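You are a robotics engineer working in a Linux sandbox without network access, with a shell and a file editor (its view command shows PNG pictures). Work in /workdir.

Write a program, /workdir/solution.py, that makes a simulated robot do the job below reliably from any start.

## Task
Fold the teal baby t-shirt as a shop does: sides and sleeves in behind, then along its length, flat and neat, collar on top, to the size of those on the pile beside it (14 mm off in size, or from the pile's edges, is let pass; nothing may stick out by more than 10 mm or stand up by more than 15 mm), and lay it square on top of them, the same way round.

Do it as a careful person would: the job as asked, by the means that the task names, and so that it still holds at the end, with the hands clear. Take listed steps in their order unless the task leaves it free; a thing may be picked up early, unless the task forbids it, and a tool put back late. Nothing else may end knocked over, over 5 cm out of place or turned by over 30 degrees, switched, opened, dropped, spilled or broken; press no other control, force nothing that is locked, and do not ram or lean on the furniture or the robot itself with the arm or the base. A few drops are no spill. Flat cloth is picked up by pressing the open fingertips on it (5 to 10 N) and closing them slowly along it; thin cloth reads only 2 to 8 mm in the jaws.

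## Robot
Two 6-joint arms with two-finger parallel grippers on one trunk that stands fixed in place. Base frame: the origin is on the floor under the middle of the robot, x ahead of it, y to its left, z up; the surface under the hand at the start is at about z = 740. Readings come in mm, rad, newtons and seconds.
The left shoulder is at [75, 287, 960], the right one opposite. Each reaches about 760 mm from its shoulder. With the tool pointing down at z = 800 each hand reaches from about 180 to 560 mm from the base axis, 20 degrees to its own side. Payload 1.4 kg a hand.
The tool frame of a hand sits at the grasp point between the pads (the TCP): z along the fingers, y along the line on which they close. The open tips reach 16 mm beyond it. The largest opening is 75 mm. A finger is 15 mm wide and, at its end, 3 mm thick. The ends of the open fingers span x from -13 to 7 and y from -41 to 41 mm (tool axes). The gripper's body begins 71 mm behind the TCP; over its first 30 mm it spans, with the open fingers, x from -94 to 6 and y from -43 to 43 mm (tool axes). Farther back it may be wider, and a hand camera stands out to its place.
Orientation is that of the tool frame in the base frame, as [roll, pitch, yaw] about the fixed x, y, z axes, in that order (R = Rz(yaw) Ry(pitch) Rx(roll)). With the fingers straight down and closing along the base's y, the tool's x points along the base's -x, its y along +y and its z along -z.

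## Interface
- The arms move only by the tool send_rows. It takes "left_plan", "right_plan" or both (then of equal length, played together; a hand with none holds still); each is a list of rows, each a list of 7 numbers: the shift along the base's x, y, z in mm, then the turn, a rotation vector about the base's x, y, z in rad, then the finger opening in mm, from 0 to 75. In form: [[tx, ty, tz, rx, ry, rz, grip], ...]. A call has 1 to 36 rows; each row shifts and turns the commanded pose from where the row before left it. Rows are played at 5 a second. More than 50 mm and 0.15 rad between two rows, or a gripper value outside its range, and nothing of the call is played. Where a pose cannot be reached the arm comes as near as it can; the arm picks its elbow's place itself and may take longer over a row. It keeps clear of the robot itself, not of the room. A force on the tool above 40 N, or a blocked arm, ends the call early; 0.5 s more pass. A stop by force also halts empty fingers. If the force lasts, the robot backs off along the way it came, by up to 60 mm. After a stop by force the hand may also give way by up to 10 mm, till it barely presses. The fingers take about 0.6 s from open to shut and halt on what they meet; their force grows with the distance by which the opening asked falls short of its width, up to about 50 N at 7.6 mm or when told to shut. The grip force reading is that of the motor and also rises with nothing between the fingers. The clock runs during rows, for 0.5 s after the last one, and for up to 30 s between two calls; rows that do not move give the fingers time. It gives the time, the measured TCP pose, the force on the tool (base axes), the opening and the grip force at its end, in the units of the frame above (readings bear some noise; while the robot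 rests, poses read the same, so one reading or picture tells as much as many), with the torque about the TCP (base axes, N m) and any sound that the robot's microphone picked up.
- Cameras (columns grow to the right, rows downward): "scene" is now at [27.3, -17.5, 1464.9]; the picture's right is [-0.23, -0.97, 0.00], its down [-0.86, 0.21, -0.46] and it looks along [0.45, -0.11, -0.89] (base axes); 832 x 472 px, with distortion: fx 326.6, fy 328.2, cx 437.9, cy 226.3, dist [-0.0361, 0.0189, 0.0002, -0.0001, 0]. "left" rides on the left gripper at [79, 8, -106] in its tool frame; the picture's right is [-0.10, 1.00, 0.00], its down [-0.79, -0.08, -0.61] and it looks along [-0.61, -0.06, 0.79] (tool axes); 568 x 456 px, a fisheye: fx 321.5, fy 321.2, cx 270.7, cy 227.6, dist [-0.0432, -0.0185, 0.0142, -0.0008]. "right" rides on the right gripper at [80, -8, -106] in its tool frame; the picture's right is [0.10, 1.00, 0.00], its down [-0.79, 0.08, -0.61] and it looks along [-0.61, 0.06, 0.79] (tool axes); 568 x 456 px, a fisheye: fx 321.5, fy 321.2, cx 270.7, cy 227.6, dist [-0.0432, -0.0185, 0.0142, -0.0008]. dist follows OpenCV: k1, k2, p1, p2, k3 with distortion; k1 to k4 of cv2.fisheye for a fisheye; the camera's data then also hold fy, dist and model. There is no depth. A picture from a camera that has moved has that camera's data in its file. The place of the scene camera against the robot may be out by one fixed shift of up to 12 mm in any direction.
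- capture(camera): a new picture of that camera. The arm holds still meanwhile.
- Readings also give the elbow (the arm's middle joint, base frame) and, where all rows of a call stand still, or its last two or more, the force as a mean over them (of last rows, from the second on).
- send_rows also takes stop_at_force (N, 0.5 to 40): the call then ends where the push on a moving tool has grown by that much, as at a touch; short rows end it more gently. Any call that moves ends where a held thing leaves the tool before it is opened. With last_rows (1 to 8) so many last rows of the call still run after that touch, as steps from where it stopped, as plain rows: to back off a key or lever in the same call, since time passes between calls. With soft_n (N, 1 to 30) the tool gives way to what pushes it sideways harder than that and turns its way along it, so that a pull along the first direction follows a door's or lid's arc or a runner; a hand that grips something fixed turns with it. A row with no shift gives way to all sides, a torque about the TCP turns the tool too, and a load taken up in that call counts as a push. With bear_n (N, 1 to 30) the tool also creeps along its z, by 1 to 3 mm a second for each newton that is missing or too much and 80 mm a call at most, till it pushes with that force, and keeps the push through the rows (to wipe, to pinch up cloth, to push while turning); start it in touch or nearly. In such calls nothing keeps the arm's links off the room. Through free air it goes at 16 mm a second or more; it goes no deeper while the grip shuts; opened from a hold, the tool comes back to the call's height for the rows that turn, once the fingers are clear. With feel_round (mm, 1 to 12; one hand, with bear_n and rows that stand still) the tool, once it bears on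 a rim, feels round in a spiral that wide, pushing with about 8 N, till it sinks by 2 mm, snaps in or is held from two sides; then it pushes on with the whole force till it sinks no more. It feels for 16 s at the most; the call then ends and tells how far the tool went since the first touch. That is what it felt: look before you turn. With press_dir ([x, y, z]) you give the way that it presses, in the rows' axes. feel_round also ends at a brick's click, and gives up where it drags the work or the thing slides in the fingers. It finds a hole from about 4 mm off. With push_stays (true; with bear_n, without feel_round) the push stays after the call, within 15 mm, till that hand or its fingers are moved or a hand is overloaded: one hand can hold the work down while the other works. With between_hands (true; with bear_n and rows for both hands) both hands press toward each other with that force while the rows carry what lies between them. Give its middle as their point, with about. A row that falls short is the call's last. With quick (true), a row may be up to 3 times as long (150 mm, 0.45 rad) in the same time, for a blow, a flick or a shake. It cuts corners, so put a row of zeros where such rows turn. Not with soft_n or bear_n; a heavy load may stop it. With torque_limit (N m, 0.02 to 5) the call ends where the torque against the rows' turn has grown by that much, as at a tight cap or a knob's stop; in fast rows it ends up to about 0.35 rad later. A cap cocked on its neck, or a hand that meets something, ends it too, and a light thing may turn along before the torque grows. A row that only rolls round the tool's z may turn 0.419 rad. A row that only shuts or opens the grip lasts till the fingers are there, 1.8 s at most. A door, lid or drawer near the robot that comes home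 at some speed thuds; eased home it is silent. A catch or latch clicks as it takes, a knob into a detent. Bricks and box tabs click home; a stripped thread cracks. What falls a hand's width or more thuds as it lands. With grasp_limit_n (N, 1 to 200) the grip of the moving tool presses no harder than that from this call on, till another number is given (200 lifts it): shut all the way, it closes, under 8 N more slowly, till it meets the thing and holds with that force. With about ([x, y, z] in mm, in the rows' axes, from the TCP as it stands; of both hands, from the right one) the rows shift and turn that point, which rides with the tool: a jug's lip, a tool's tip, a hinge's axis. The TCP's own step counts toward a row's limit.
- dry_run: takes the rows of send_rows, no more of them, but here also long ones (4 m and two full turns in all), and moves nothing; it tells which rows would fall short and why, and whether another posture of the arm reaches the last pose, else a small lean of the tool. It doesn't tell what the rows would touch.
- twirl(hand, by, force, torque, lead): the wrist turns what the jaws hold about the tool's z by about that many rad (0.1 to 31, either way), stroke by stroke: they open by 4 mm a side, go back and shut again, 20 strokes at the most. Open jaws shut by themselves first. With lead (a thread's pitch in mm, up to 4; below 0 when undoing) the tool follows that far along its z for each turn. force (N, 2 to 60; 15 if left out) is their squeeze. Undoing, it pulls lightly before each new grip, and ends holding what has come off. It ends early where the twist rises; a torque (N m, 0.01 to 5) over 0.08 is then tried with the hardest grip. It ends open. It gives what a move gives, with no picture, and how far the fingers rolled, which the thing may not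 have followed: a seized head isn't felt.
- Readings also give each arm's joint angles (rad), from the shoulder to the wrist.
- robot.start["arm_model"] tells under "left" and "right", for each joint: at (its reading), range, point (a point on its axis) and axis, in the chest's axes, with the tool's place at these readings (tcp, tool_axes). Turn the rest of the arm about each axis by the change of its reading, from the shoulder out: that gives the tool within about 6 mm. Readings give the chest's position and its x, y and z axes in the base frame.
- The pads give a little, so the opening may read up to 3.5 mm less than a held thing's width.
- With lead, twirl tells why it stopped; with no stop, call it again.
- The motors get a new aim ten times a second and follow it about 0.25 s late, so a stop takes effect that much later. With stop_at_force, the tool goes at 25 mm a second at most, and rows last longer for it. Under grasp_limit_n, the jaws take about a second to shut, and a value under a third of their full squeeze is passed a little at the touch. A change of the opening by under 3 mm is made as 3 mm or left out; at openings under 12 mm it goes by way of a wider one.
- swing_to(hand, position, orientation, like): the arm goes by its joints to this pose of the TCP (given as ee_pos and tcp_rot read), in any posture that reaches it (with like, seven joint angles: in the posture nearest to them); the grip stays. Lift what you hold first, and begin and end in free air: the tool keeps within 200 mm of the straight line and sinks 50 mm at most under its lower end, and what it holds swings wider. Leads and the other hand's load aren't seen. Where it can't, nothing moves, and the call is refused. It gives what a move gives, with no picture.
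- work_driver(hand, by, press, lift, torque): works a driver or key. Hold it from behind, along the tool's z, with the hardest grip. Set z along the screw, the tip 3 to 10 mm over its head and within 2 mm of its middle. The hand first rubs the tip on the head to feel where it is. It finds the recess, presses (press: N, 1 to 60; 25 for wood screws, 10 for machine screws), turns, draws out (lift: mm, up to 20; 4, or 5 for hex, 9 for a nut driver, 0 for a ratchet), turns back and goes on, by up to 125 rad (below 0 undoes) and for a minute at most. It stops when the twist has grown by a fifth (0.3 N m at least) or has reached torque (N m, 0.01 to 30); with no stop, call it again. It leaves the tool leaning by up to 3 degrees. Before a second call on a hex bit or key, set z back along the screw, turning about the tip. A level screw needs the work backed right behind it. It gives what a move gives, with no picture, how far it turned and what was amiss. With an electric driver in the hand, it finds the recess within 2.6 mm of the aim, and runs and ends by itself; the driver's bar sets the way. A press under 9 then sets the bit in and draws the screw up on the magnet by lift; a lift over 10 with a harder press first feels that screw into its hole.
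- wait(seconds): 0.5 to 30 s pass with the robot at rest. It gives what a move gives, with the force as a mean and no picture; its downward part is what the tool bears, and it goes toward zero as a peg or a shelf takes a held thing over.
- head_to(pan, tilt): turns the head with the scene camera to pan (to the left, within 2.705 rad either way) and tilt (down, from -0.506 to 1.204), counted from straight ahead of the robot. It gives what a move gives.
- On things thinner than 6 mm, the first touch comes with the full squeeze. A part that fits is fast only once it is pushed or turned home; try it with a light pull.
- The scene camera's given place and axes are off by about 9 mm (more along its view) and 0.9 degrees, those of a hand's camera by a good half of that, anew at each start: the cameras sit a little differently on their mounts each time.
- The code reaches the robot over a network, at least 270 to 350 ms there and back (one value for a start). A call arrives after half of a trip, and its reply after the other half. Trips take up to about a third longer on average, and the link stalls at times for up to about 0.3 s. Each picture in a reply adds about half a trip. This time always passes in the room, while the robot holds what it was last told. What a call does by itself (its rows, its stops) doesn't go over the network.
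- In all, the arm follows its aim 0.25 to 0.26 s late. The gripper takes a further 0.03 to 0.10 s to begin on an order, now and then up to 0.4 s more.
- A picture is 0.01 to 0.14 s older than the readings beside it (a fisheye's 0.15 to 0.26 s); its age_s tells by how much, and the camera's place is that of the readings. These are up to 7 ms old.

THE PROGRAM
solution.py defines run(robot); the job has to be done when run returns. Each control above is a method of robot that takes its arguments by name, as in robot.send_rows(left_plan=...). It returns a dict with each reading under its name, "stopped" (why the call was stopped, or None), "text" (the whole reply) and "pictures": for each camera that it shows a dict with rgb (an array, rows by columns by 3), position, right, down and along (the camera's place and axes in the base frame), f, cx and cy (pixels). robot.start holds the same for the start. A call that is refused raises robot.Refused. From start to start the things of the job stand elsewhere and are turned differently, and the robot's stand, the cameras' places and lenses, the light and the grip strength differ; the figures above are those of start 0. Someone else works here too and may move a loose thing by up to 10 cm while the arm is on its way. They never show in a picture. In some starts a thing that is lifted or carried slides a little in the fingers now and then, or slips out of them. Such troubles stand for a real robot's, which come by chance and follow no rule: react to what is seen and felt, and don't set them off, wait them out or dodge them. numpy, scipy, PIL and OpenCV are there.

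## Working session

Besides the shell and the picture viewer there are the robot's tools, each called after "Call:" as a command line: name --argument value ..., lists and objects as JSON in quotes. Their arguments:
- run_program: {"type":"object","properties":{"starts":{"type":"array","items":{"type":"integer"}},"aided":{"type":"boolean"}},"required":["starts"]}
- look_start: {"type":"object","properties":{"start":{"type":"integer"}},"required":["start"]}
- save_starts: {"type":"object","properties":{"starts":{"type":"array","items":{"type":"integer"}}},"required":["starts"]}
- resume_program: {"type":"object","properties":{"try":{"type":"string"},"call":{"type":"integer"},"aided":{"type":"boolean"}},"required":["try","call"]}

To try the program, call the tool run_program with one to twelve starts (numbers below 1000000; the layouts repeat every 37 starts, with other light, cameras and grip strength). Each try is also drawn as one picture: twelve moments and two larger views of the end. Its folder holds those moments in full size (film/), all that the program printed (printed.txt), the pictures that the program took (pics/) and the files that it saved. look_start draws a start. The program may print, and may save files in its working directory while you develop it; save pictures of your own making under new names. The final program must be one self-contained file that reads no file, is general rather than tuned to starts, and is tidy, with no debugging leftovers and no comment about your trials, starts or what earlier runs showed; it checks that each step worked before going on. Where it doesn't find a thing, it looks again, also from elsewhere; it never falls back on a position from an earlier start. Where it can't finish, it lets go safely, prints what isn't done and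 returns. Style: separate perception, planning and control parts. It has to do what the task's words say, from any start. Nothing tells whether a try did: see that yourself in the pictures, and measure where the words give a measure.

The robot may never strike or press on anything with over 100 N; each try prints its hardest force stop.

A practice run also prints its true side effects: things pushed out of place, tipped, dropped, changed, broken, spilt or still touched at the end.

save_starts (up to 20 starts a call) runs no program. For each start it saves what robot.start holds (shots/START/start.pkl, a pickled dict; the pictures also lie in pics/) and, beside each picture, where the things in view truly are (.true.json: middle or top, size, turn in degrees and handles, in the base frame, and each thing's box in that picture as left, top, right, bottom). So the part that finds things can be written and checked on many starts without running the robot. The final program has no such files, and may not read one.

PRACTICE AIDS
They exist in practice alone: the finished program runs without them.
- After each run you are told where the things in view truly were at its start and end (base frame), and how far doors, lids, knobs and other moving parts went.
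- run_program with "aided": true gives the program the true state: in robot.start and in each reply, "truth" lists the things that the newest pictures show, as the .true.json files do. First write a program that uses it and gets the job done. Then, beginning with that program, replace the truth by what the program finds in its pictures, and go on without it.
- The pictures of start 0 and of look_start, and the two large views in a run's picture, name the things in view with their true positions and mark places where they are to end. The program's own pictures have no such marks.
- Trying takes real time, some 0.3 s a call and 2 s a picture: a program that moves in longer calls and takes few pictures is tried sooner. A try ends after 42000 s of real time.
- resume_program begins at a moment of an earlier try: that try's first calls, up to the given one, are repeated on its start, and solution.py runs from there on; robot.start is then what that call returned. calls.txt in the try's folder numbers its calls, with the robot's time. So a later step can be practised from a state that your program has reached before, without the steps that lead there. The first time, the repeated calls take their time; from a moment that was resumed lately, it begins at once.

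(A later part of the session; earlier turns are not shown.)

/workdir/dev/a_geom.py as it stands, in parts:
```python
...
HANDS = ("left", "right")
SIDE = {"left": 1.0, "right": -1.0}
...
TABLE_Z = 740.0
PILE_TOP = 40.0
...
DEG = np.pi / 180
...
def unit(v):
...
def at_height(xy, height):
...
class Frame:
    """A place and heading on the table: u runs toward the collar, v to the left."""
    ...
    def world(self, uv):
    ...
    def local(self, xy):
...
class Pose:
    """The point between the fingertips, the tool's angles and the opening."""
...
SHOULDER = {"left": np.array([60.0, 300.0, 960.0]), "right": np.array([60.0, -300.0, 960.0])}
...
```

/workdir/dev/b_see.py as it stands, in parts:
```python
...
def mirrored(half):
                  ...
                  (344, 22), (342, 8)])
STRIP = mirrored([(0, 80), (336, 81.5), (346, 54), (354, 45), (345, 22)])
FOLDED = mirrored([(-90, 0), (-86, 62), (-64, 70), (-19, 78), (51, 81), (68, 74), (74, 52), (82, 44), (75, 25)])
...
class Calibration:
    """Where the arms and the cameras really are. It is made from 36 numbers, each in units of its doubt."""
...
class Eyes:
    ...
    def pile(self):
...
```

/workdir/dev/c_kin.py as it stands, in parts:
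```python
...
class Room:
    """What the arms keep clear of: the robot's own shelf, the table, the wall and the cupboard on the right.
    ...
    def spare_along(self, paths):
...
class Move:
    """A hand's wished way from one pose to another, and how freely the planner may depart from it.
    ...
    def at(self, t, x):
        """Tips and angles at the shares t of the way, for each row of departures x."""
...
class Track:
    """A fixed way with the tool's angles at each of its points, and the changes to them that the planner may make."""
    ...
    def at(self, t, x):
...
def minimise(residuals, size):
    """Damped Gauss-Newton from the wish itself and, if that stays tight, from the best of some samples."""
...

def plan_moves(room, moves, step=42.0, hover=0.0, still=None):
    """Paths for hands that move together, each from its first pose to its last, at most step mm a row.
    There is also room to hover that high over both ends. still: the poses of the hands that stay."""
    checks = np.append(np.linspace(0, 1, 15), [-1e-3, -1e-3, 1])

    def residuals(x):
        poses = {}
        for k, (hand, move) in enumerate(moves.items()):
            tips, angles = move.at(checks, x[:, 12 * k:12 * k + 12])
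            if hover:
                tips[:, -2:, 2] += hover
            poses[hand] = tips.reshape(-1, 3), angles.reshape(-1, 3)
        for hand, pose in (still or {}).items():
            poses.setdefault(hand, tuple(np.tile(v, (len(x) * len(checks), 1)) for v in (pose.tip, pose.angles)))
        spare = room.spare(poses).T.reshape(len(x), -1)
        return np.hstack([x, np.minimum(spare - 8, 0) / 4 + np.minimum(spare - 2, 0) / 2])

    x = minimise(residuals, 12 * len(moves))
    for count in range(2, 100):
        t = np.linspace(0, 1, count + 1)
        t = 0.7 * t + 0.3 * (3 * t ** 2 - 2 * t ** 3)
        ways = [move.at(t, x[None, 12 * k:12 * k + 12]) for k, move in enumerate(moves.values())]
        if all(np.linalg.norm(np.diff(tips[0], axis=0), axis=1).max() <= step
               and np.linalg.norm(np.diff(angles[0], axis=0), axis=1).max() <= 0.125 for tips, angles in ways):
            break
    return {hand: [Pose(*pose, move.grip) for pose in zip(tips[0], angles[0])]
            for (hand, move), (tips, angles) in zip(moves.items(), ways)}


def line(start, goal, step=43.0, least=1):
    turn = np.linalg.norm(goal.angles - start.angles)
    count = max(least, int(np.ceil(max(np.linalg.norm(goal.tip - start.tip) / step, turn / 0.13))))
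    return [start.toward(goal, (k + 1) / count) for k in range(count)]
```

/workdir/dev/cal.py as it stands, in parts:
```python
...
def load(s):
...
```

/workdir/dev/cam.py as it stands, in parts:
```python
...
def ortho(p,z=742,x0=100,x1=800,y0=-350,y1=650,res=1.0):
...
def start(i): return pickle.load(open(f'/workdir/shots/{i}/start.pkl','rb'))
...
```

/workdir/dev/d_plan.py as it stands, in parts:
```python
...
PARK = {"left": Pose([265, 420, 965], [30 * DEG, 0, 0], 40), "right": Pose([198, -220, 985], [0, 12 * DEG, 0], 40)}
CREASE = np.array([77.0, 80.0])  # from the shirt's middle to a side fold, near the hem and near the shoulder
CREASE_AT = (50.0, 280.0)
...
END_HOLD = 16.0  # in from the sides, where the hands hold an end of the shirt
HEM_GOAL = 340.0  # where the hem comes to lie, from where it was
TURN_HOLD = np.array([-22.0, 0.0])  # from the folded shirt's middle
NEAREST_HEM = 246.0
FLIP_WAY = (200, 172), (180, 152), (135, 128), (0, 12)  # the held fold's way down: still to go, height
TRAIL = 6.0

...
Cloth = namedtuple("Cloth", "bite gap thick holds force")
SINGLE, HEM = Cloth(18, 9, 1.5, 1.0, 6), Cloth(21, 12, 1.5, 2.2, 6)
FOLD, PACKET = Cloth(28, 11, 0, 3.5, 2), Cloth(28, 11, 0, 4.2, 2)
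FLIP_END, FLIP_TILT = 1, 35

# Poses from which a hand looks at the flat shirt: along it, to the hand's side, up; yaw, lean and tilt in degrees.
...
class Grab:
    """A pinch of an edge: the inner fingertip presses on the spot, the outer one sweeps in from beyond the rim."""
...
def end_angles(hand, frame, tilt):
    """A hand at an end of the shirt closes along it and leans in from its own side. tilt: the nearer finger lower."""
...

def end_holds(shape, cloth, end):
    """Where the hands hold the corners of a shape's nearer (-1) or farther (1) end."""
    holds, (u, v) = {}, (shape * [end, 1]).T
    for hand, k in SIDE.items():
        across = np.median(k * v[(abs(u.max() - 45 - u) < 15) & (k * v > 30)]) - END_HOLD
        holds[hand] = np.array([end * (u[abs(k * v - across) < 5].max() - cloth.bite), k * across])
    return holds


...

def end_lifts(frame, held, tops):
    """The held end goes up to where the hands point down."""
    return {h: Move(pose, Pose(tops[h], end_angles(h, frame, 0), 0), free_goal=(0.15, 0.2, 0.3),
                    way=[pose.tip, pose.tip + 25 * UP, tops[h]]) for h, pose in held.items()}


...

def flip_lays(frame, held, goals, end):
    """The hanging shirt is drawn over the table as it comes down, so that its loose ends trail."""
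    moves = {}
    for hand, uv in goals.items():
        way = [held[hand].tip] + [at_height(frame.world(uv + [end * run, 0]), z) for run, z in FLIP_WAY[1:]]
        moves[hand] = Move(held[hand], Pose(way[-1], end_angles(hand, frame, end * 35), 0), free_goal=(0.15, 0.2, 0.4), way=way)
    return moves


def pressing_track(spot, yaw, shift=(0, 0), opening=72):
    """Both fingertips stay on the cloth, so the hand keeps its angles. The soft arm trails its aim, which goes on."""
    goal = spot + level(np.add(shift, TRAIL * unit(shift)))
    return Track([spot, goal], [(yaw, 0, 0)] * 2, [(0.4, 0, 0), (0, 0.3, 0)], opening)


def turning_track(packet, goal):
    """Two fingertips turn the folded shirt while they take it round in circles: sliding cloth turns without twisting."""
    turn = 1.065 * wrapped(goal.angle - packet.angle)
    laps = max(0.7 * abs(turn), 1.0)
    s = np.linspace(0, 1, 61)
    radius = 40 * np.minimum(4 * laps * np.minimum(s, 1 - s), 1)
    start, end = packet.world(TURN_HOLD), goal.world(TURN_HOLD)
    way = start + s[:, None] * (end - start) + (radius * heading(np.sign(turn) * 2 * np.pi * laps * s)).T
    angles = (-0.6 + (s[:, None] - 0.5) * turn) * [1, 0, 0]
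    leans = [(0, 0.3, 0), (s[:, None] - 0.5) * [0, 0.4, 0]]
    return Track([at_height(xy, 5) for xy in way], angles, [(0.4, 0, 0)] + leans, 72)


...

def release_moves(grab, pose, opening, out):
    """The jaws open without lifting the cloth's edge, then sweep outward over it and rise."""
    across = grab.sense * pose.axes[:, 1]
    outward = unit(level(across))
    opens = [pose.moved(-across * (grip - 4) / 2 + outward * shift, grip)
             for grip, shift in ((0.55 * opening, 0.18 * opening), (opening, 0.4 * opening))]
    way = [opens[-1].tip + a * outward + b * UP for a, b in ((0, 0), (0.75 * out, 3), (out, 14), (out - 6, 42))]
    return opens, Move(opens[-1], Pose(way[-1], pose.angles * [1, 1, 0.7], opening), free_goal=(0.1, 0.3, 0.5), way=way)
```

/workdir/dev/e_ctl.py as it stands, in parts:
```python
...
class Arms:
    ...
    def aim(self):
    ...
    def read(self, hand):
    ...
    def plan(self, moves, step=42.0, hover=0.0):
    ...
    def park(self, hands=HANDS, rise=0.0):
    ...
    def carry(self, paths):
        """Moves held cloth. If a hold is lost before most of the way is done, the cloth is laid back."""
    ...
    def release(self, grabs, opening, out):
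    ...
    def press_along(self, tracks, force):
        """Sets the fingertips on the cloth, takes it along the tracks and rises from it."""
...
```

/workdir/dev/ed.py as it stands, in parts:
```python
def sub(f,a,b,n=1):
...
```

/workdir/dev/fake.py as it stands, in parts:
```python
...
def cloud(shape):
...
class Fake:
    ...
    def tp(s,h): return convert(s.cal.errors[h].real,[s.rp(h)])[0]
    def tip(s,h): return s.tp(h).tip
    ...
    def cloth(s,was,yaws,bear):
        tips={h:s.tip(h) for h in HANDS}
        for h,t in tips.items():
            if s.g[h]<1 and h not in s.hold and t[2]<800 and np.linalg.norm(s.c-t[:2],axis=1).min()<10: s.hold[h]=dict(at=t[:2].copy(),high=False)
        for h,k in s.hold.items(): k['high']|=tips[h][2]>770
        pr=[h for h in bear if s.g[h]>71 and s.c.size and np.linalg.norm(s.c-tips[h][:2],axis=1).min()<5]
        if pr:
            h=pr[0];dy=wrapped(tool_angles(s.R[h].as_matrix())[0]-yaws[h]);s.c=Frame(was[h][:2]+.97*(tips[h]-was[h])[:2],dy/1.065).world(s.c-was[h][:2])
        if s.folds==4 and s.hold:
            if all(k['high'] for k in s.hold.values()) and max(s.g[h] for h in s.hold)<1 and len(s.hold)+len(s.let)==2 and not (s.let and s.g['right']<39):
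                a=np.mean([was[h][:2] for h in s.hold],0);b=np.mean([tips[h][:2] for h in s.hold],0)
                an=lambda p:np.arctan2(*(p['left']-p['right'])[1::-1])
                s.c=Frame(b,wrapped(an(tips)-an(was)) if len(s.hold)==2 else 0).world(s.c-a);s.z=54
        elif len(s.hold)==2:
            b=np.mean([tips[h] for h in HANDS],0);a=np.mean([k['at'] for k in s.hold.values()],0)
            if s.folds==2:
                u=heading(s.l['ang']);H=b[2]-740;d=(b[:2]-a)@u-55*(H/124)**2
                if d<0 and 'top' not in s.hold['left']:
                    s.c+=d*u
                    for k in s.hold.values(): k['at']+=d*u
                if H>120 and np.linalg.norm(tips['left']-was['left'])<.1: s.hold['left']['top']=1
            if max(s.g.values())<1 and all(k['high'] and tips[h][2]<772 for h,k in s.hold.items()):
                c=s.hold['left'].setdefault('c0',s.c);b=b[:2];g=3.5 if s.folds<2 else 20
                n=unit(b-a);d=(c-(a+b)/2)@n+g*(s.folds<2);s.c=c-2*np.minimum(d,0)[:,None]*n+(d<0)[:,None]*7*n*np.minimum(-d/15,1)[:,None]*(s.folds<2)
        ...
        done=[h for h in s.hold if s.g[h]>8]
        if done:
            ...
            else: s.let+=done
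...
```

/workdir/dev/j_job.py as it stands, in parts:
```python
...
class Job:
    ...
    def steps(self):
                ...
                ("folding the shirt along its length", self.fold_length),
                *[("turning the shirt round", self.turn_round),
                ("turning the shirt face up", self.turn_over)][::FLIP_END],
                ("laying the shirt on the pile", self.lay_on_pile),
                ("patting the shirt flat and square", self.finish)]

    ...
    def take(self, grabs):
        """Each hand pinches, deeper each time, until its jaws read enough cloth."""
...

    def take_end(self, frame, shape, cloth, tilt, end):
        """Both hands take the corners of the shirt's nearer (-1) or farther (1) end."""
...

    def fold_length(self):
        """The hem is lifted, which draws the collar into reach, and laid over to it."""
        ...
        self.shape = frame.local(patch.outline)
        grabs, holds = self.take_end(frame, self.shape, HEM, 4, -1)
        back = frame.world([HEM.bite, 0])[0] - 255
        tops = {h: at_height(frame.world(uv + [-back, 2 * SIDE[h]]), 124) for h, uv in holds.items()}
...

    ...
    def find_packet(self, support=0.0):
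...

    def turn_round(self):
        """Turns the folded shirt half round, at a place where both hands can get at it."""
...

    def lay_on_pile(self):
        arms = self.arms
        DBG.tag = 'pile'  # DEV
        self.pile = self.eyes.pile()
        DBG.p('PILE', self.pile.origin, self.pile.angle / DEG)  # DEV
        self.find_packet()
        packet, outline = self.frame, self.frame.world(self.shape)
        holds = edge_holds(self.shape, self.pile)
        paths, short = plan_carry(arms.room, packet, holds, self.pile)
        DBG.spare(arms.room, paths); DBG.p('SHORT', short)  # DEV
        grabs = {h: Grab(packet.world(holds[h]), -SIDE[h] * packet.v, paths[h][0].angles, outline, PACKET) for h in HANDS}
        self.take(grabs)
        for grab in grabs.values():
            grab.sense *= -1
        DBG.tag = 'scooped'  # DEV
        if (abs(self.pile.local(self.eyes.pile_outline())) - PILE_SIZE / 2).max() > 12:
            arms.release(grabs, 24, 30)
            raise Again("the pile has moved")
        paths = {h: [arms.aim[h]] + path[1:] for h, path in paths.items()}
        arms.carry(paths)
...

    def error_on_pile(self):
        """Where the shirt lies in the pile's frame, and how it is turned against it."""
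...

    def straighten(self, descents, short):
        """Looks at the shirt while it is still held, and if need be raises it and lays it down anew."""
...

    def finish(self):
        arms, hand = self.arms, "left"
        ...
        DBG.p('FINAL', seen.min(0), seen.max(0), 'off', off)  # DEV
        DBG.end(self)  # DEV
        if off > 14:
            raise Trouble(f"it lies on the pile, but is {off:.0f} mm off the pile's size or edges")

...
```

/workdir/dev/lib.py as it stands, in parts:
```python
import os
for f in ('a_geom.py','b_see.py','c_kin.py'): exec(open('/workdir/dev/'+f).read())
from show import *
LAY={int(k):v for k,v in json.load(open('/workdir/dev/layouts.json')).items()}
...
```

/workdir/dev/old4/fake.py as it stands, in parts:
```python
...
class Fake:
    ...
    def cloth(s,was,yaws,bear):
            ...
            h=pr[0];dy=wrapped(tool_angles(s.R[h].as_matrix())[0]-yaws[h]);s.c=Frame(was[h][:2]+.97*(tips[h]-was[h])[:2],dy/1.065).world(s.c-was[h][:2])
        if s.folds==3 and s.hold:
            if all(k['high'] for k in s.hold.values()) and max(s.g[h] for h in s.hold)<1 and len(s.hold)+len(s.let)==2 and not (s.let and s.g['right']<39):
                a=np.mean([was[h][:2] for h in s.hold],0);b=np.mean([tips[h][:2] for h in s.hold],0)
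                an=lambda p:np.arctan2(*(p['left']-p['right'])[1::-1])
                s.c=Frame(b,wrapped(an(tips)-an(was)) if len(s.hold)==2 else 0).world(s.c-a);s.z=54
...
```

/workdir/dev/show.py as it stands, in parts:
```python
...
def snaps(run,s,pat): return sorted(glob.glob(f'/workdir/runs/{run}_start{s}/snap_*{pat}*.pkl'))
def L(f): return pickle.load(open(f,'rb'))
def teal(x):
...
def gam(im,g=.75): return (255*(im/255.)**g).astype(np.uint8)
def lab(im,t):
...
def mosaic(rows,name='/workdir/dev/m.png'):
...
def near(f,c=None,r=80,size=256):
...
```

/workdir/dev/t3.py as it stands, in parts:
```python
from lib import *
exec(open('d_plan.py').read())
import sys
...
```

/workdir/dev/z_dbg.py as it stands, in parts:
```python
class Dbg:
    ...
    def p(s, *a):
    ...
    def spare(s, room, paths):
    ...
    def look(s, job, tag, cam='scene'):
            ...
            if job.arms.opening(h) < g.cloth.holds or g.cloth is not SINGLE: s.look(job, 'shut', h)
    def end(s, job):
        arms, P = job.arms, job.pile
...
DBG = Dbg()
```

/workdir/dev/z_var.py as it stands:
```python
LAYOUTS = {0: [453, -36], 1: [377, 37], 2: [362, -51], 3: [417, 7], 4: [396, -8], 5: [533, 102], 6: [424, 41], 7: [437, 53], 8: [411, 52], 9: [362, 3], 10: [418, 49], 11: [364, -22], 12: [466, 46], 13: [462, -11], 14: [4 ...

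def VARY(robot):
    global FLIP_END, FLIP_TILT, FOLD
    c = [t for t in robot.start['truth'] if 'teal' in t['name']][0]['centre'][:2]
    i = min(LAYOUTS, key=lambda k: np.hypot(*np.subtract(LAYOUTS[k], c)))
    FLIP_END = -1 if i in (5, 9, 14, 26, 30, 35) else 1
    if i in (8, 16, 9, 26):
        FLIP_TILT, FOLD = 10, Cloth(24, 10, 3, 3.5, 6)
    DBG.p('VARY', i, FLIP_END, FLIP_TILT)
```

```bash
cd /workdir/dev; python3 - <<'E'
from lib import *
for i,l in sorted(LAY.items()):
    P=Frame(l['pile'],l['pang']);h=P.world([-60,0])-SHOULDER['left'][:2];g=P.world([110,0])-SHOULDER['left'][:2]
    print(i,'pile',np.round(l['pile']),round(l['pang']/DEG),'dist',round(np.hypot(*h)),round(np.hypot(*g)),'roll',round(90+(l['pang']-np.arctan2(h[1],h[0]))/DEG),round(90+(l['pang']-np.arctan2(g[1],g[0]))/DEG),'wall',round(l['pivot'][0]+337-P.world([110,0])[0]),'shirt',np.round(l['hem']),round(l['ang']/DEG))
E
python3 -c "
import pickle;s=pickle.load(open('/workdir/shots/0/start.pkl','rb'));print([j['range'] for j in s['arm_model']['left']['joints']] if 'joints' in s['arm_model']['left'] else s['arm_model']['left'])"
```

```text
0 pile [490. 307.] -7 dist 371 539 roll 81 84 wall 129 shirt [270. -34.] -1
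1 pile [379. 389.] -26 dist 289 420 roll 40 58 wall 200 shirt [194.  34.] 1
2 pile [388. 292.] 22 dist 274 431 roll 118 108 wall 138 shirt [180. -58.] 2
3 pile [378. 339.] -4 dist 262 429 roll 77 82 wall 190 shirt [234.  14.] -2
4 pile [350. 312.] 16 dist 232 398 roll 107 100 wall 222 shirt [214. -29.] 7
5 pile [511. 472.] 12 dist 424 592 roll 80 83 wall 159 shirt [351. 112.] -3
6 pile [418. 396.] 32 dist 314 477 roll 110 103 wall 167 shirt [242.  43.] -1
7 pile [384. 423.] -2 dist 292 450 roll 63 73 wall 184 shirt [255.  42.] 3
8 pile [362. 410.] 3 dist 265 428 roll 69 77 wall 206 shirt [228.  50.] 0
9 pile [413. 352.] 28 dist 301 462 roll 113 105 wall 118 shirt [180. -12.] 5
10 pile [335. 402.] 15 dist 234 403 roll 83 86 wall 237 shirt [236.  56.] -2
11 pile [304. 364.] -14 dist 202 353 roll 53 70 wall 217 shirt [182. -14.] -3
12 pile [349. 367.] 22 dist 238 406 roll 101 97 wall 227 shirt [284.  32.] 4
13 pile [383. 371.] 2 dist 272 439 roll 77 82 wall 185 shirt [280.   8.] -6
14 pile [468. 322.] 11 dist 349 518 roll 99 96 wall 152 shirt [279. -80.] 7
15 pile [485. 287.] 7 dist 366 534 roll 100 97 wall 134 shirt [274. -50.] -4
16 pile [492. 455.] -19 dist 414 549 roll 46 58 wall 132 shirt [283.  74.] 3
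17 pile [362. 353.] 24 dist 249 414 roll 107 100 wall 216 shirt [238.  15.] -6
18 pile [336. 426.] -7 dist 254 401 roll 51 67 wall 233 shirt [242.  24.] 7
19 pile [332. 422.] 0 dist 245 401 roll 60 72 wall 236 shirt [253.  46.] 3
20 pile [435. 351.] 12 dist 319 488 roll 95 93 wall 235 shirt [314.  28.] 0
21 pile [354. 328.] 6 dist 235 405 roll 91 90 wall 215 shirt [254. -67.] 5
22 pile [381. 300.] -20 dist 265 426 roll 66 75 wall 144 shirt [198. -82.] 4
23 pile [439. 404.] -10 dist 340 495 roll 60 70 wall 231 shirt [351.  62.] -5
24 pile [457. 469.] 6 dist 375 538 roll 70 76 wall 212 shirt [306. 116.] -5
25 pile [399. 333.] 20 dist 283 448 roll 107 101 wall 226 shirt [328.  -8.] -1
26 pile [371. 417.] 14 dist 273 442 roll 82 85 wall 200 shirt [262.  36.] 2
27 pile [291. 287.] 4 dist 172 341 roll 100 95 wall 227 shirt [180. -70.] 5
28 pile [345. 346.] -2 dist 230 397 roll 76 82 wall 173 shirt [221.   2.] -1
29 pile [434. 357.] -6 dist 321 486 roll 73 79 wall 135 shirt [234.  -4.] -1
30 pile [549. 410.] -5 dist 444 607 roll 70 75 wall 119 shirt [340.  52.] -4
31 pile [426. 323.] -4 dist 307 476 roll 81 84 wall 142 shirt [214. -70.] 6
32 pile [378. 338.] 22 dist 263 427 roll 109 101 wall 198 shirt [207.  -6.] 3
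33 pile [376. 248.] 6 dist 263 427 roll 109 101 wall 243 shirt [ 275. -102.] 1
34 pile [402. 294.] 15 dist 285 449 roll 109 102 wall 170 shirt [273. -78.] 5
35 pile [311. 286.] -24 dist 196 356 roll 63 75 wall 217 shirt [178. -40.] -2
36 pile [430. 385.] 4 dist 321 489 roll 79 83 wall 138 shirt [272.  48.] 0
{'at': [0.71506, 0.196, 0.0, 1.45456, 1.48859, 1.56434, 0.7114], 'range': [[-2.58309, 3.01942], [-1.53589, 2.05949], [0.0, 0.0], [0.03491, 3.05433], [-1.53589, 1.53589], [0.03491, 3.10669], [-2.05949, 2.05949]], 'point': [[60.0, 300.0, -40.9], [75.1, 286.9, 0.0], [75.1, 286.9, 0.0], [113.9, 253.2, 258.9], [301.9, 89.9, 299.3], [331.9, 63.9, 225.4], [302.0, 89.6, 190.0]], 'axis': [[0.0, 0.0, -1.0], [0.6556, 0.7551, 0.0], [0.0, 0.0, 0.0], [0.6556, 0.7551, 0.0], [0.6556, 0.7551, 0.0], [0.7551, -0.6556, 0.0026], [0.0023, 0.0066, 1.0]], 'slides': [False, False, False, False, False, False, False], 'tcp': [257.7, 88.9, 59.1], 'tool_axes': [[-1.0, 0.0036, 0.0023], [0.0036, 1.0, -0.0066], [-0.0023, -0.0066, -1.0]]}
```

```bash
cd /workdir/dev; cat show.py | head -70; python3 - <<'E'
from lib import *
rows=[];size=250
def crop(f,w=125):
    x=L(f);t=teal(x)
    c=t['centre'];im=gam(ortho(x['pic'],c[2],c[0]-w,c[0]+w,c[1]-w,c[1]+w,2*w/size))
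    print(f.split('start')[1][:14],t.get('size'),t['top_z'],t.get('yaw'))
    return lab(cv2.resize(im,(size,size)),'%s %s %d'%(f.split('start')[1].split('/')[0],f.split('_')[-2],t['top_z']))
ims=[]
for s in (0,8,11,16,24,33,9,26,5,14,30,35):
    P=snaps('030',s,'packet');hold=snaps('030',s,'flipheld')
    ims.append([crop([p for p in P if p<hold[0]][-1]),crop([p for p in P if p>hold[0]][0])])
mosaic([sum(ims[k:k+3],[]) for k in range(0,12,3)])
E
```

```text
"""show.py RUN PATTERN [starts] : mosaics of snapshots"""
import sys,glob
from cam import *
def snaps(run,s,pat): return sorted(glob.glob(f'/workdir/runs/{run}_start{s}/snap_*{pat}*.pkl'))
def L(f): return pickle.load(open(f,'rb'))
def teal(x):
    for t in x.get('truth') or []:
        if 'teal' in t['name']: return t
def gam(im,g=.75): return (255*(im/255.)**g).astype(np.uint8)
def lab(im,t):
    im=np.ascontiguousarray(im);cv2.putText(im,t,(3,14),0,.5,(255,255,255),1,cv2.LINE_AA);return im
def top(f,w=300,h=420,res=1.2,c=None,z=745):
    x=L(f);c=c if c is not None else teal(x)['centre']
    return lab(gam(ortho(x['pic'],z,c[0]-h/2-10,c[0]+h/2-10,c[1]-w/2,c[1]+w/2,res)),f.split('start',1)[1].replace('/snap','')[:-10])
def hand(f,crop=(90,400,110,470),s=1):
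    im=L(f)['pic']['rgb'][::-1,::-1][crop[0]:crop[1],crop[2]:crop[3]]
    return lab(gam(cv2.resize(im,None,fx=s,fy=s,interpolation=cv2.INTER_AREA)),f.split('start',1)[1].replace('/snap','')[:-4])
def mosaic(rows,name='/workdir/dev/m.png'):
    H=[max(i.shape[0] for i in r) for r in rows if r];rows=[r for r in rows if r];W=max(sum(i.shape[1] for i in r) for r in rows)
    M=np.zeros((sum(H),W,3),np.uint8);y=0
    for r,h in zip(rows,H):
        x=0
        for i in r: M[y:y+i.shape[0],x:x+i.shape[1]]=i;x+=i.shape[1]
        y+=h
    save(name,M)
def near(f,c=None,r=80,size=256):
    x=L(f);t=teal(x);c=np.array(c if c is not None else t['centre'],float);px=project(x['pic'],c[None])[0].astype(int)
    im=np.pad(x['pic']['rgb'],((r,r),(r,r),(0,0)))[px[1]:px[1]+2*r,px[0]:px[0]+2*r]
    if 'scene' not in f: im=im[::-1,::-1]
    return lab(gam(cv2.resize(im,(size,size),interpolation=cv2.INTER_CUBIC)),f.split('start',1)[1].replace('/snap','')[:-4]+(' %d'%t['top_z'] if t else ''))
0/snap_40_pack None 774.0 None
0/snap_47_pack None 774.0 None
8/snap_40_pack None 775.0 None
8/snap_47_pack None 774.0 None
11/snap_40_pac None 779.0 None
11/snap_47_pac None 775.0 None
16/snap_41_pac None 773.0 None
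16/snap_48_pac None 775.0 None
24/snap_40_pac None 776.0 None
24/snap_47_pac None 770.0 None
33/snap_41_pac None 777.0 None
33/snap_48_pac None 770.0 None
9/snap_37_pack None 782.0 None
9/snap_44_pack None 774.0 None
26/snap_37_pac None 773.0 None
26/snap_44_pac None 773.0 None
5/snap_37_pack None 783.0 None
5/snap_44_pack None 773.0 None
14/snap_37_pac None 776.0 None
14/snap_45_pac None 775.0 None
30/snap_38_pac None 784.0 None
30/snap_45_pac None 777.0 None
35/snap_37_pac None 776.0 None
35/snap_44_pac None 773.0 None
```

View /workdir/dev/m.png

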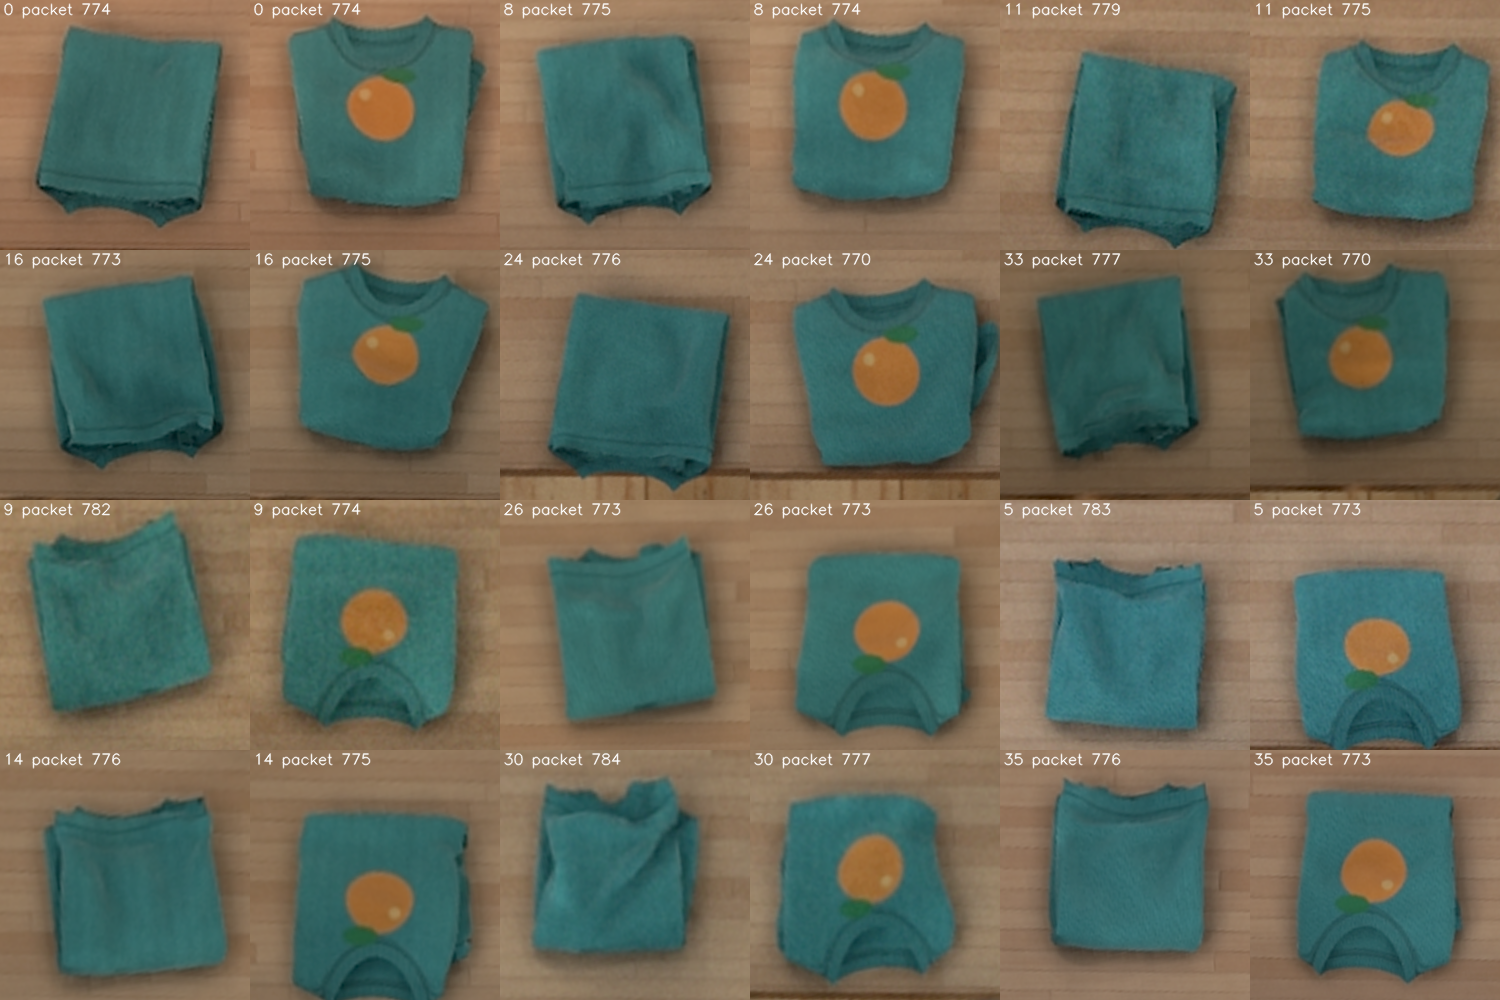

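```bash
cd /workdir/dev; python3 - <<'E'
from lib import *
rows=[]
for s in (0,24,16,14):
    H=snaps('030',s,'hanging');hold=snaps('030',s,'flipheld')
    rows.append([near(f,r=70 if 'scene' in f else 200,size=300) for f in H+hold]+[near(f,r=60,size=300) for f in [[p for p in snaps('030',s,'packet') if p>hold[0]][0]]])
mosaic(rows)
E
```

```text
(no output)
```

View /workdir/dev/m.png

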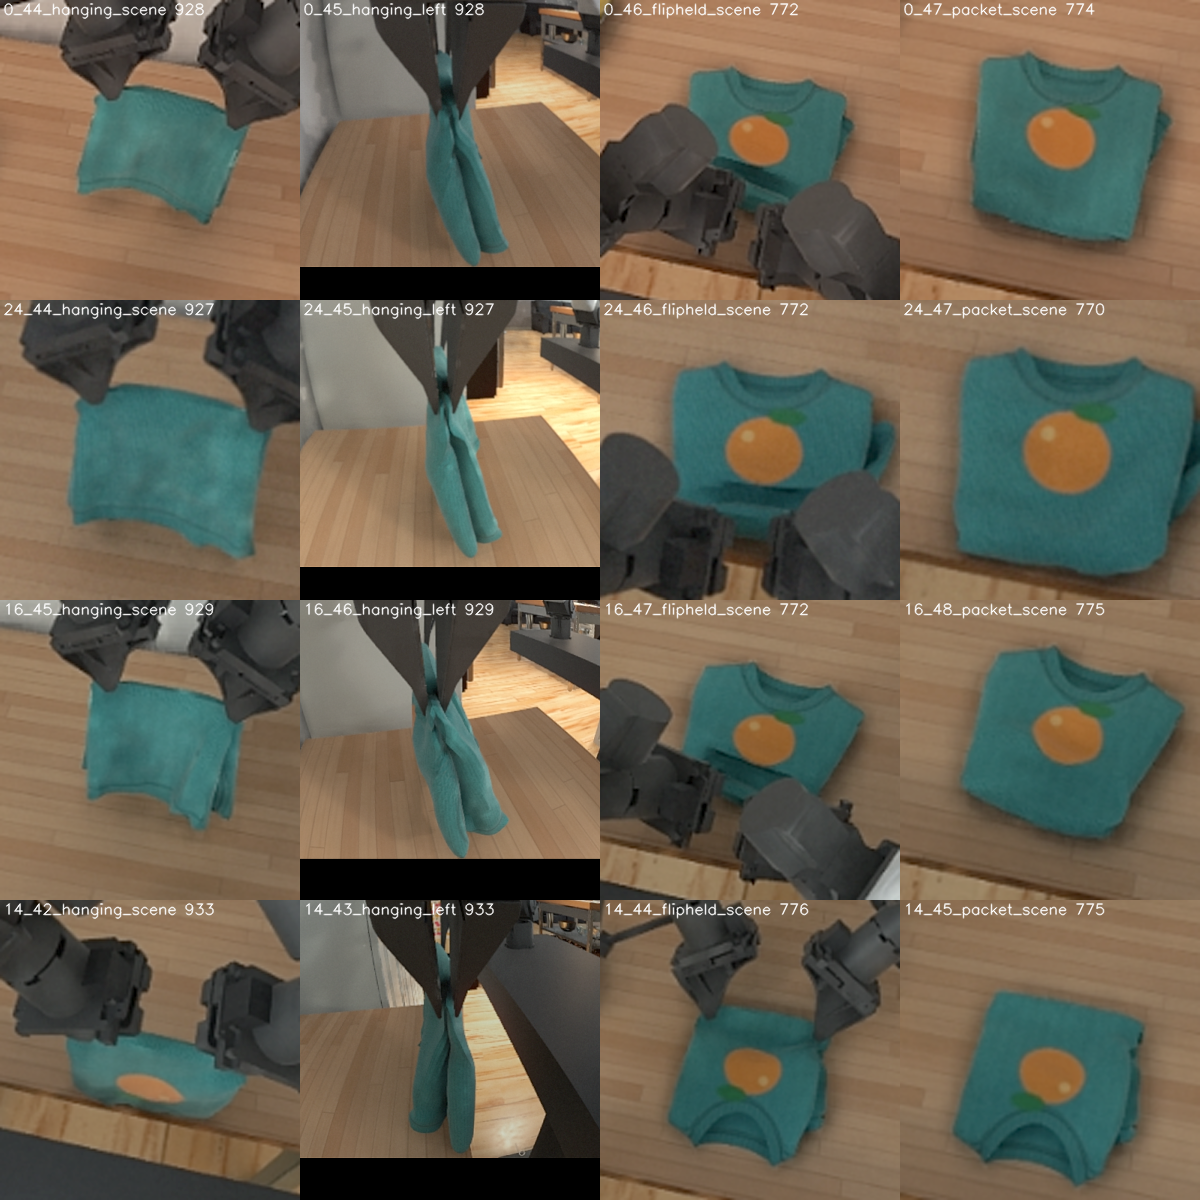

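```bash
cd /workdir/dev; mkdir -p old6; cp a_geom.py b_see.py c_kin.py d_plan.py e_ctl.py j_job.py z_dbg.py z_var.py fake.py old6/; cat ed.py; python3 - <<'E'
from ed import *
f='d_plan.py'
sub(f,"CREASE = np.array([77.0, 80.0])","CREASE = np.array([75.0, 76.0])")
sub(f,"""TURN_HOLD = np.array([-22.0, 0.0])  # from the folded shirt's middle
""","")
sub(f,"""FLIP_WAY = (200, 172), (180, 152), (135, 128), (0, 12)  # the held fold's way down: still to go, height
""","""LAY_WAY = (100, 178), (70, 150), (20, 122), (-25, 80), (-58, 35), (-72, 12)  # of the held fold: along and over the pile
""")
sub(f,"""FOLD, PACKET = Cloth(28, 11, 0, 3.5, 2), Cloth(28, 11, 0, 4.2, 2)
FLIP_END, FLIP_TILT = 1, 35
""","""FOLD = Cloth(24, 10, 3, 2.2, 6)
""")
s=open(f).read()
a=s.index("def end_holds");b=s.index("def end_lifts")
s=s[:a]+'''def hem_holds(shape):
    """Where the hands hold the corners of a shape's nearer end."""
    holds, (u, v) = {}, shape.T
    for hand, k in SIDE.items():
        across = np.median(k * v[(abs(u.min() + 45 - u) < 15) & (k * v > 30)]) - END_HOLD
        holds[hand] = np.array([u[abs(k * v - across) < 5].min() + HEM.bite, k * across])
    return holds


def hem_stances(frame, holds):
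    poses = {h: Pose(at_height(frame.world(uv), 0), end_angles(h, frame, 4), 0) for h, uv in holds.items()}
    return {h: Move(p, p, (0.12, 0.12, 0), (0.12, 0.12, 0), sweep=-18 * SIDE[h]) for h, p in poses.items()}


'''+s[b:]
a=s.index("def flip_lays");b=s.index("def pressing_track")
s=s[:a]+s[b:]
a=s.index("def turning_track");b=s.index("def release_moves")
s=s[:a]+'''def fold_hold(shape):
    """Where the hand holds the folded shirt: in the middle of its fold."""
    u, v = shape.T
    middle = (v[u < 0].min() + v[u < 0].max()) / 2
    return np.array([u[abs(v - middle) < 10].min() + FOLD.bite, middle])


def flipping_track(packet, hold, pile):
    """The left hand lifts the folded shirt by its fold until it hangs, turns it half round on the way to the pile and
    lays it down toward the robot. The hand leans alike all the way, so that the shirt does not hang askew."""
    lay = [at_height(pile.world([u, 0]), PILE_TOP + z) for u, z in LAY_WAY]
    lift = [at_height(packet.world(hold + [u, 0]), z) for u, z in ((0, 0), (0, 25), (20, 110), (25, 160))]
    turn_from, turn_to = (at_height(lift[-1] + share * (lay[0] - lift[-1]), lay[0][2] - TABLE_Z) for share in (0.15, 0.9))
    #                          lift          turn  lay
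    turned = np.array([0, 0, 0, 0, 0, 1, 1, 1, 1, 1, 1, 1])
    hanging = np.array([0, 0, 0, 0, 0, 1, 1, 0.9, 0.6, 0.3, 0.1, 0])
    lifted = np.array([0, 0.2, 0.7, 1, 1, 0, 0, 0, 0, 0, 0, 0])
    yaws = np.where(turned, pile.angle + 90 * DEG, packet.angle - 90 * DEG)
    tilts = np.array([10, 8, 0, 0, 0, -10, -15, -18, -24, -30, -34, -35]) * DEG
    changes = [np.outer(share, change) * DEG for share, change in (
        (1 - turned, (4, 0, 0)), (turned, (3, 0, 0)), (1 + 0 * turned, (0, 10, 0)),
        (hanging, (0, 0, 14)), (turned - hanging, (0, 0, 14)), (lifted, (0, 0, 14)),
        (hanging, (0, 6, 0)), (lifted, (0, 8, 0)), (1 - turned - lifted, (0, 3, 0)), (hanging, (5, 0, 0)))]
    return Track(lift + [turn_from, turn_to] + lay, np.transpose([yaws, 0 * yaws + 8 * DEG, tilts]), changes, 0)


'''+s[b:]
open(f,'w').write(s)

f='c_kin.py'
s=open(f).read()
a=s.index("    for count in range(2, 100):");b=s.index("def line(")
s=s[:a]+'''    def ways(t):
        return [np.vstack(move.at(t, x[None, 12 * k:12 * k + 12])) for k, move in enumerate(moves.values())]

    fine = np.linspace(0, 1, 200)
    rows = (np.linalg.norm(np.diff(ways(fine), axis=2), axis=3) / [[step], [0.125]]).max((0, 1))
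    rows = np.append(0, np.cumsum(rows + 1e-6))
    eased = np.linspace(0, 1, max(int(np.ceil(1.15 * rows[-1])), 2) + 1)
    eased = 0.7 * eased + 0.3 * (3 * eased ** 2 - 2 * eased ** 3)
    return {hand: [Pose(*pose, move.grip) for pose in zip(*way)]
            for (hand, move), way in zip(moves.items(), ways(np.interp(eased * rows[-1], rows, fine)))}


'''+s[b:]
s=s.replace("    x = minimise(residuals, 12 * len(moves))\n    def ways","    x = minimise(residuals, 12 * len(moves))\n\n    def ways")
s=s.replace("def plan_moves(room, moves, step=42.0, hover=0.0, still=None):","def plan_moves(room, moves, step=42.0, hover=0.0, still=None, count=15):")
s=s.replace("checks = np.append(np.linspace(0, 1, 15),","checks = np.append(np.linspace(0, 1, count),")
open(f,'w').write(s)

sub('b_see.py',"STRIP = mirrored([(0, 80), (336, 81.5),","STRIP = mirrored([(0, 78), (336, 78),")

f='j_job.py'
s=open(f).read()
a=s.index("                *[(\"turning the shirt round\"");b=s.index("                (\"patting")
s=s[:a]+'''                ("laying the shirt face up on the pile", self.lay_on_pile),
'''+s[b:]
a=s.index("    def take_end(");b=s.index("    def fold_length")
s=s[:a]+s[b:]
s=s.replace("""        grabs, holds = self.take_end(frame, self.shape, HEM, 4, -1)
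""","""        holds = hem_holds(self.shape)
        stances = arms.plan(hem_stances(frame, holds), hover=47)
        grabs = {h: Grab(frame.world(holds[h]), frame.u, stances[h][0].angles, frame.world(self.shape), HEM) for h in HANDS}
        self.take(grabs)
        holds = {h: frame.local(grab.spot) for h, grab in grabs.items()}
""")
a=s.index("    def turn_round(");b=s.index("    def error_on_pile")
s=s[:a]+'''    def lay_on_pile(self):
        arms, hand = self.arms, "left"
        DBG.tag = 'pile'  # DEV
        self.pile = self.eyes.pile()
        DBG.p('PILE', self.pile.origin, self.pile.angle / DEG)  # DEV
        self.find_packet()
        packet, hold = self.frame, fold_hold(self.shape)
        path = plan_moves(arms.room, {hand: flipping_track(packet, hold, self.pile)}, 26, 45, arms.aim, 30)[hand]
        DBG.spare(arms.room, {hand: path}); DBG.p('FLIP', len(path), *[np.round(path[k].angles / DEG) for k in (0, 8, -13, -1)])  # DEV
        grabs = {hand: Grab(packet.world(hold), packet.u, path[0].angles, packet.world(self.shape), FOLD)}
        self.take(grabs)
        k = min(range(len(path)), key=lambda k: np.linalg.norm(path[k].tip[:2] - self.pile.world([LAY_WAY[0][0], 0])))  # DEV
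        arms.carry({hand: [arms.aim[hand]] + path[1:k + 1]})  # DEV
        DBG.look(self, 'hanging'); DBG.look(self, 'hanging', 'left'); path = path[k:]  # DEV
        arms.carry({hand: [arms.aim[hand]] + path[1:]})
        DBG.look(self, 'flipheld'); DBG.look(self, 'flipheld', 'left')  # DEV
        arms.release(grabs, 28, 24)

'''+s[b:]
a=s.index("    def straighten(");b=s.index("    def finish")
s=s[:a]+s[b:]
s=s.replace("""        DBG.end(self)  # DEV
""","""        DBG.end(self)  # DEV
        DBG.nudge(self)  # DEV
""")
open(f,'w').write(s)
sub('z_dbg.py',"    def end(s, job):",'''    def nudge(s, job):
        if not job.arms.robot.start.get('truth'): return
        shift = job.pile.origin - job.frame.origin
        shift = unit(shift) * np.clip(np.linalg.norm(shift), 8, 25)
        s.p('NUDGE', job.pile.local(job.pile.origin + shift))
        job.arms.press_along({'left': pressing_track(at_height(job.frame.world([-15, 0]), PILE_TOP + 11), job.frame.angle, shift)}, 3)
        job.arms.park(['left']); job.error_on_pile()
    def end(s, job):''')
s=open('z_var.py').read()
s=s[:s.index("def VARY")]+'''def VARY(robot):
    global FOLD, LAY_WAY
    c = [t for t in robot.start['truth'] if 'teal' in t['name']][0]['centre'][:2]
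    i = min(LAYOUTS, key=lambda k: np.hypot(*np.subtract(LAYOUTS[k], c)))
    deep, near = i in (0, 9, 24, 27, 16, 33), i in (0, 9, 24, 5, 11, 14)
    if deep:
        FOLD = Cloth(36, 10, 3, 2.2, 6)
        LAY_WAY = LAY_WAY[:-2] + ((-54, 37), (-66, 14))
    if near:
        LAY_WAY = ((90, 180), (55, 158), (5, 125), (-35, 78)) + LAY_WAY[-2:]
    DBG.p('VARY', i, 'deep', deep, 'near', near)
'''
open('z_var.py','w').write(s)

f='fake.py'
s=open(f).read()
a=s.index("        if s.folds==4 and s.hold:");b=s.index("        elif len(s.hold)==2:")
s=s[:a]+'''        if s.folds==3 and s.hold:
            if s.hold['left']['high'] and s.g['left']<1:
                s.c=Frame(tips['left'],s.tp('left').angles[0]-np.pi/2).world(cloud(np.array([(-15,81),(-15,-81),(161,-81),(161,81.)])));s.z=54
'''+s[b:]
open(f,'w').write(s)
E
./mk.sh a_geom.py b_see.py c_kin.py d_plan.py e_ctl.py z_dbg.py z_var.py j_job.py; export OMP_NUM_THREADS=1
cat > t8.py <<'E'
"""flip planning on all layouts"""
from lib import *
import sys,time
exec(open('d_plan.py').read())
for i,l in sorted(LAY.items()):
    cal=Calibration(np.random.default_rng(i).normal(size=36)*.8);room=Room(l['pivot'][0]+337,l['pivot'][1]+75,cal.errors)
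    P=Frame(l['pile'],l['pang']);F=Frame(l['hem'],l['ang']);c=F.world([(452-l['hem'][0]),0]);K=Frame(c,l['ang'])
    t=time.time();path=plan_moves(room,{'left':flipping_track(K,np.array([-62.,0]),P)},26,45,PARK,30)['left']
    a=room.spare_along({'left':path,'right':[PARK['right']]*len(path)});r,j=np.unravel_index(a.argmin(),a.shape)
    names=[h[0]+n for h in HANDS for n in('Reach','Furn','Table','Body','Fold')]+['AA','AA','HH']
    k=min(range(len(path)),key=lambda k:np.linalg.norm(path[k].tip[:2]-P.world([100,0])))
    rel=lambda p,a0:np.round((p.angles-[a0,0,0])/DEG).astype(int)
    print(i,len(path),round(a.min()),names[r],j,'grab',rel(path[0],K.angle-np.pi/2),'up',rel(path[9],K.angle-np.pi/2),'hang',rel(path[k],P.angle+np.pi/2),'end',rel(path[-1],P.angle+np.pi/2),'%.1f'%(time.time()-t))
E
python3 t8.py
```

```text
def sub(f,a,b,n=1):
    s=open(f).read();assert s.count(a)>=1,(f,a);open(f,'w').write(s.replace(a,b) if n==0 else s.replace(a,b,n))
def cut(f,a,b,new):
    s=open(f).read();i=s.index(a);j=s.index(b,i) if b else len(s);open(f,'w').write(s[:i]+new+s[j:])
built
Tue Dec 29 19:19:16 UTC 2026
0 53 7 lReach 38 grab [ 0 14 10] up [ 0 16  3] hang [  0  14 -19] end [  0  14 -35] 0.5
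1 49 5 lReach 12 grab [ 0  8 10] up [0 8 0] hang [  0   8 -15] end [  0   8 -35] 0.1
2 57 7 lReach 56 grab [ 0  2 10] up [0 8 8] hang [  1   5 -17] end [ -2   2 -10] 0.3
3 53 8 lReach 52 grab [ 0  8 10] up [0 8 1] hang [  0   8 -15] end [  0   8 -29] 0.4
4 55 8 lReach 54 grab [ 0 10 10] up [ 0 11  2] hang [  0  11 -15] end [  0  10 -26] 0.4
5 57 6 lReach 43 grab [ 0 11 10] up [ 0 11 -1] hang [  0  12 -27] end [  0  11 -34] 0.3
6 59 7 lReach 13 grab [ 0  8 10] up [0 8 1] hang [  0   8 -16] end [  0   8 -35] 0.1
7 53 8 lReach 15 grab [ 0  8 10] up [0 8 2] hang [  0   7 -16] end [  0   8 -35] 0.2
8 54 12 lReach 53 grab [ 0  8 10] up [0 8 0] hang [  0   8 -16] end [  0   8 -35] 0.0
9 57 7 lReach 13 grab [ 0  4 10] up [0 6 2] hang [-1  5 -8] end [ -1   4 -33] 0.3
10 56 6 lReach 13 grab [ 0 18 10] up [ 0 18 -4] hang [ -1  18 -16] end [ -1  18 -23] 0.3
11 52 7 lBody 51 grab [ 0  8 10] up [ 0 10  6] hang [  0   8 -15] end [  0   8 -14] 0.2
12 56 8 lReach 55 grab [ 0  9 10] up [0 9 0] hang [  0   9 -15] end [  0   9 -25] 0.2
13 55 7 lReach 13 grab [ 0  8 10] up [0 8 1] hang [  0   8 -16] end [  0   8 -32] 0.1
14 55 7 lReach 39 grab [ 0 12 10] up [ 0 14  6] hang [  0  12 -15] end [  0  12 -35] 0.4
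15 55 7 lReach 40 grab [ 0 16 10] up [ 0 21  7] hang [  0  17 -24] end [  0  16 -35] 0.3
16 50 8 lReach 26 grab [ 0 10 10] up [ 0 10 -1] hang [  0  11 -22] end [  0  10 -35] 0.2
17 59 8 lReach 58 grab [ 0  9 10] up [0 9 0] hang [  0   9 -16] end [  0   9 -26] 0.3
18 51 12 lBody 50 grab [ 0  8 10] up [0 8 0] hang [  0   8 -15] end [  0   8 -35] 0.0
19 53 7 lBody 52 grab [ 0  8 10] up [0 8 0] hang [  0   8 -15] end [  0   8 -24] 0.1
20 55 8 lReach 13 grab [ 0  8 10] up [0 8 0] hang [  0   8 -16] end [  0   8 -35] 0.1
21 54 7 lReach 9 grab [ 0 11 10] up [ 0 13  4] hang [  0  11 -15] end [  0  11 -23] 0.4
22 49 8 lReach 48 grab [ 0 12 10] up [ 0 15 10] hang [ 0 12 -8] end [  0  12 -35] 0.2
23 52 8 lReach 15 grab [ 0  8 10] up [0 8 0] hang [  0   8 -15] end [  0   8 -35] 0.1
24 55 8 lReach 41 grab [ 0  9 10] up [0 9 0] hang [  0   9 -18] end [  0   9 -35] 0.2
25 57 7 lReach 13 grab [ 0  9 10] up [0 9 2] hang [  0   9 -16] end [  0   9 -35] 0.2
26 56 8 lReach 55 grab [ 0  7 10] up [0 7 0] hang [  0   7 -16] end [  0   7 -32] 0.1
27 53 6 lBody 52 grab [ 0 12 10] up [ 0 14  5] hang [  0  12 -15] end [ 0 12 -5] 0.2
28 53 8 lReach 52 grab [ 0 10 10] up [ 0 10  6] hang [  0  11 -16] end [  0  10 -25] 0.3
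29 53 8 lReach 13 grab [ 0  8 10] up [0 8 3] hang [  0   8 -16] end [  0   8 -35] 0.2
30 54 7 lReach 40 grab [ 0 18 10] up [ 0 21  2] hang [  0  20 -32] end [  0  18 -35] 0.3
31 52 8 lReach 13 grab [ 0 11 10] up [ 0 13  6] hang [  0  11 -14] end [  0  11 -35] 0.4
32 56 8 lReach 13 grab [ 0  8 10] up [0 9 0] hang [  0   8 -15] end [  0   8 -31] 0.1
33 54 6 lReach 39 grab [ 0 10 10] up [ 0 16 11] hang [-1 12 -8] end [ -1  10 -31] 0.2
34 55 8 lReach 19 grab [ 0  8 10] up [ 0 11 10] hang [  0   8 -12] end [  0   8 -35] 0.2
35 49 7 lBody 48 grab [ 0  6 10] up [ 0 10  5] hang [  0   6 -15] end [  0   6 -25] 0.2
36 54 8 lReach 13 grab [ 0  8 10] up [0 8 1] hang [  0   8 -16] end [  0   8 -35] 0.1
```

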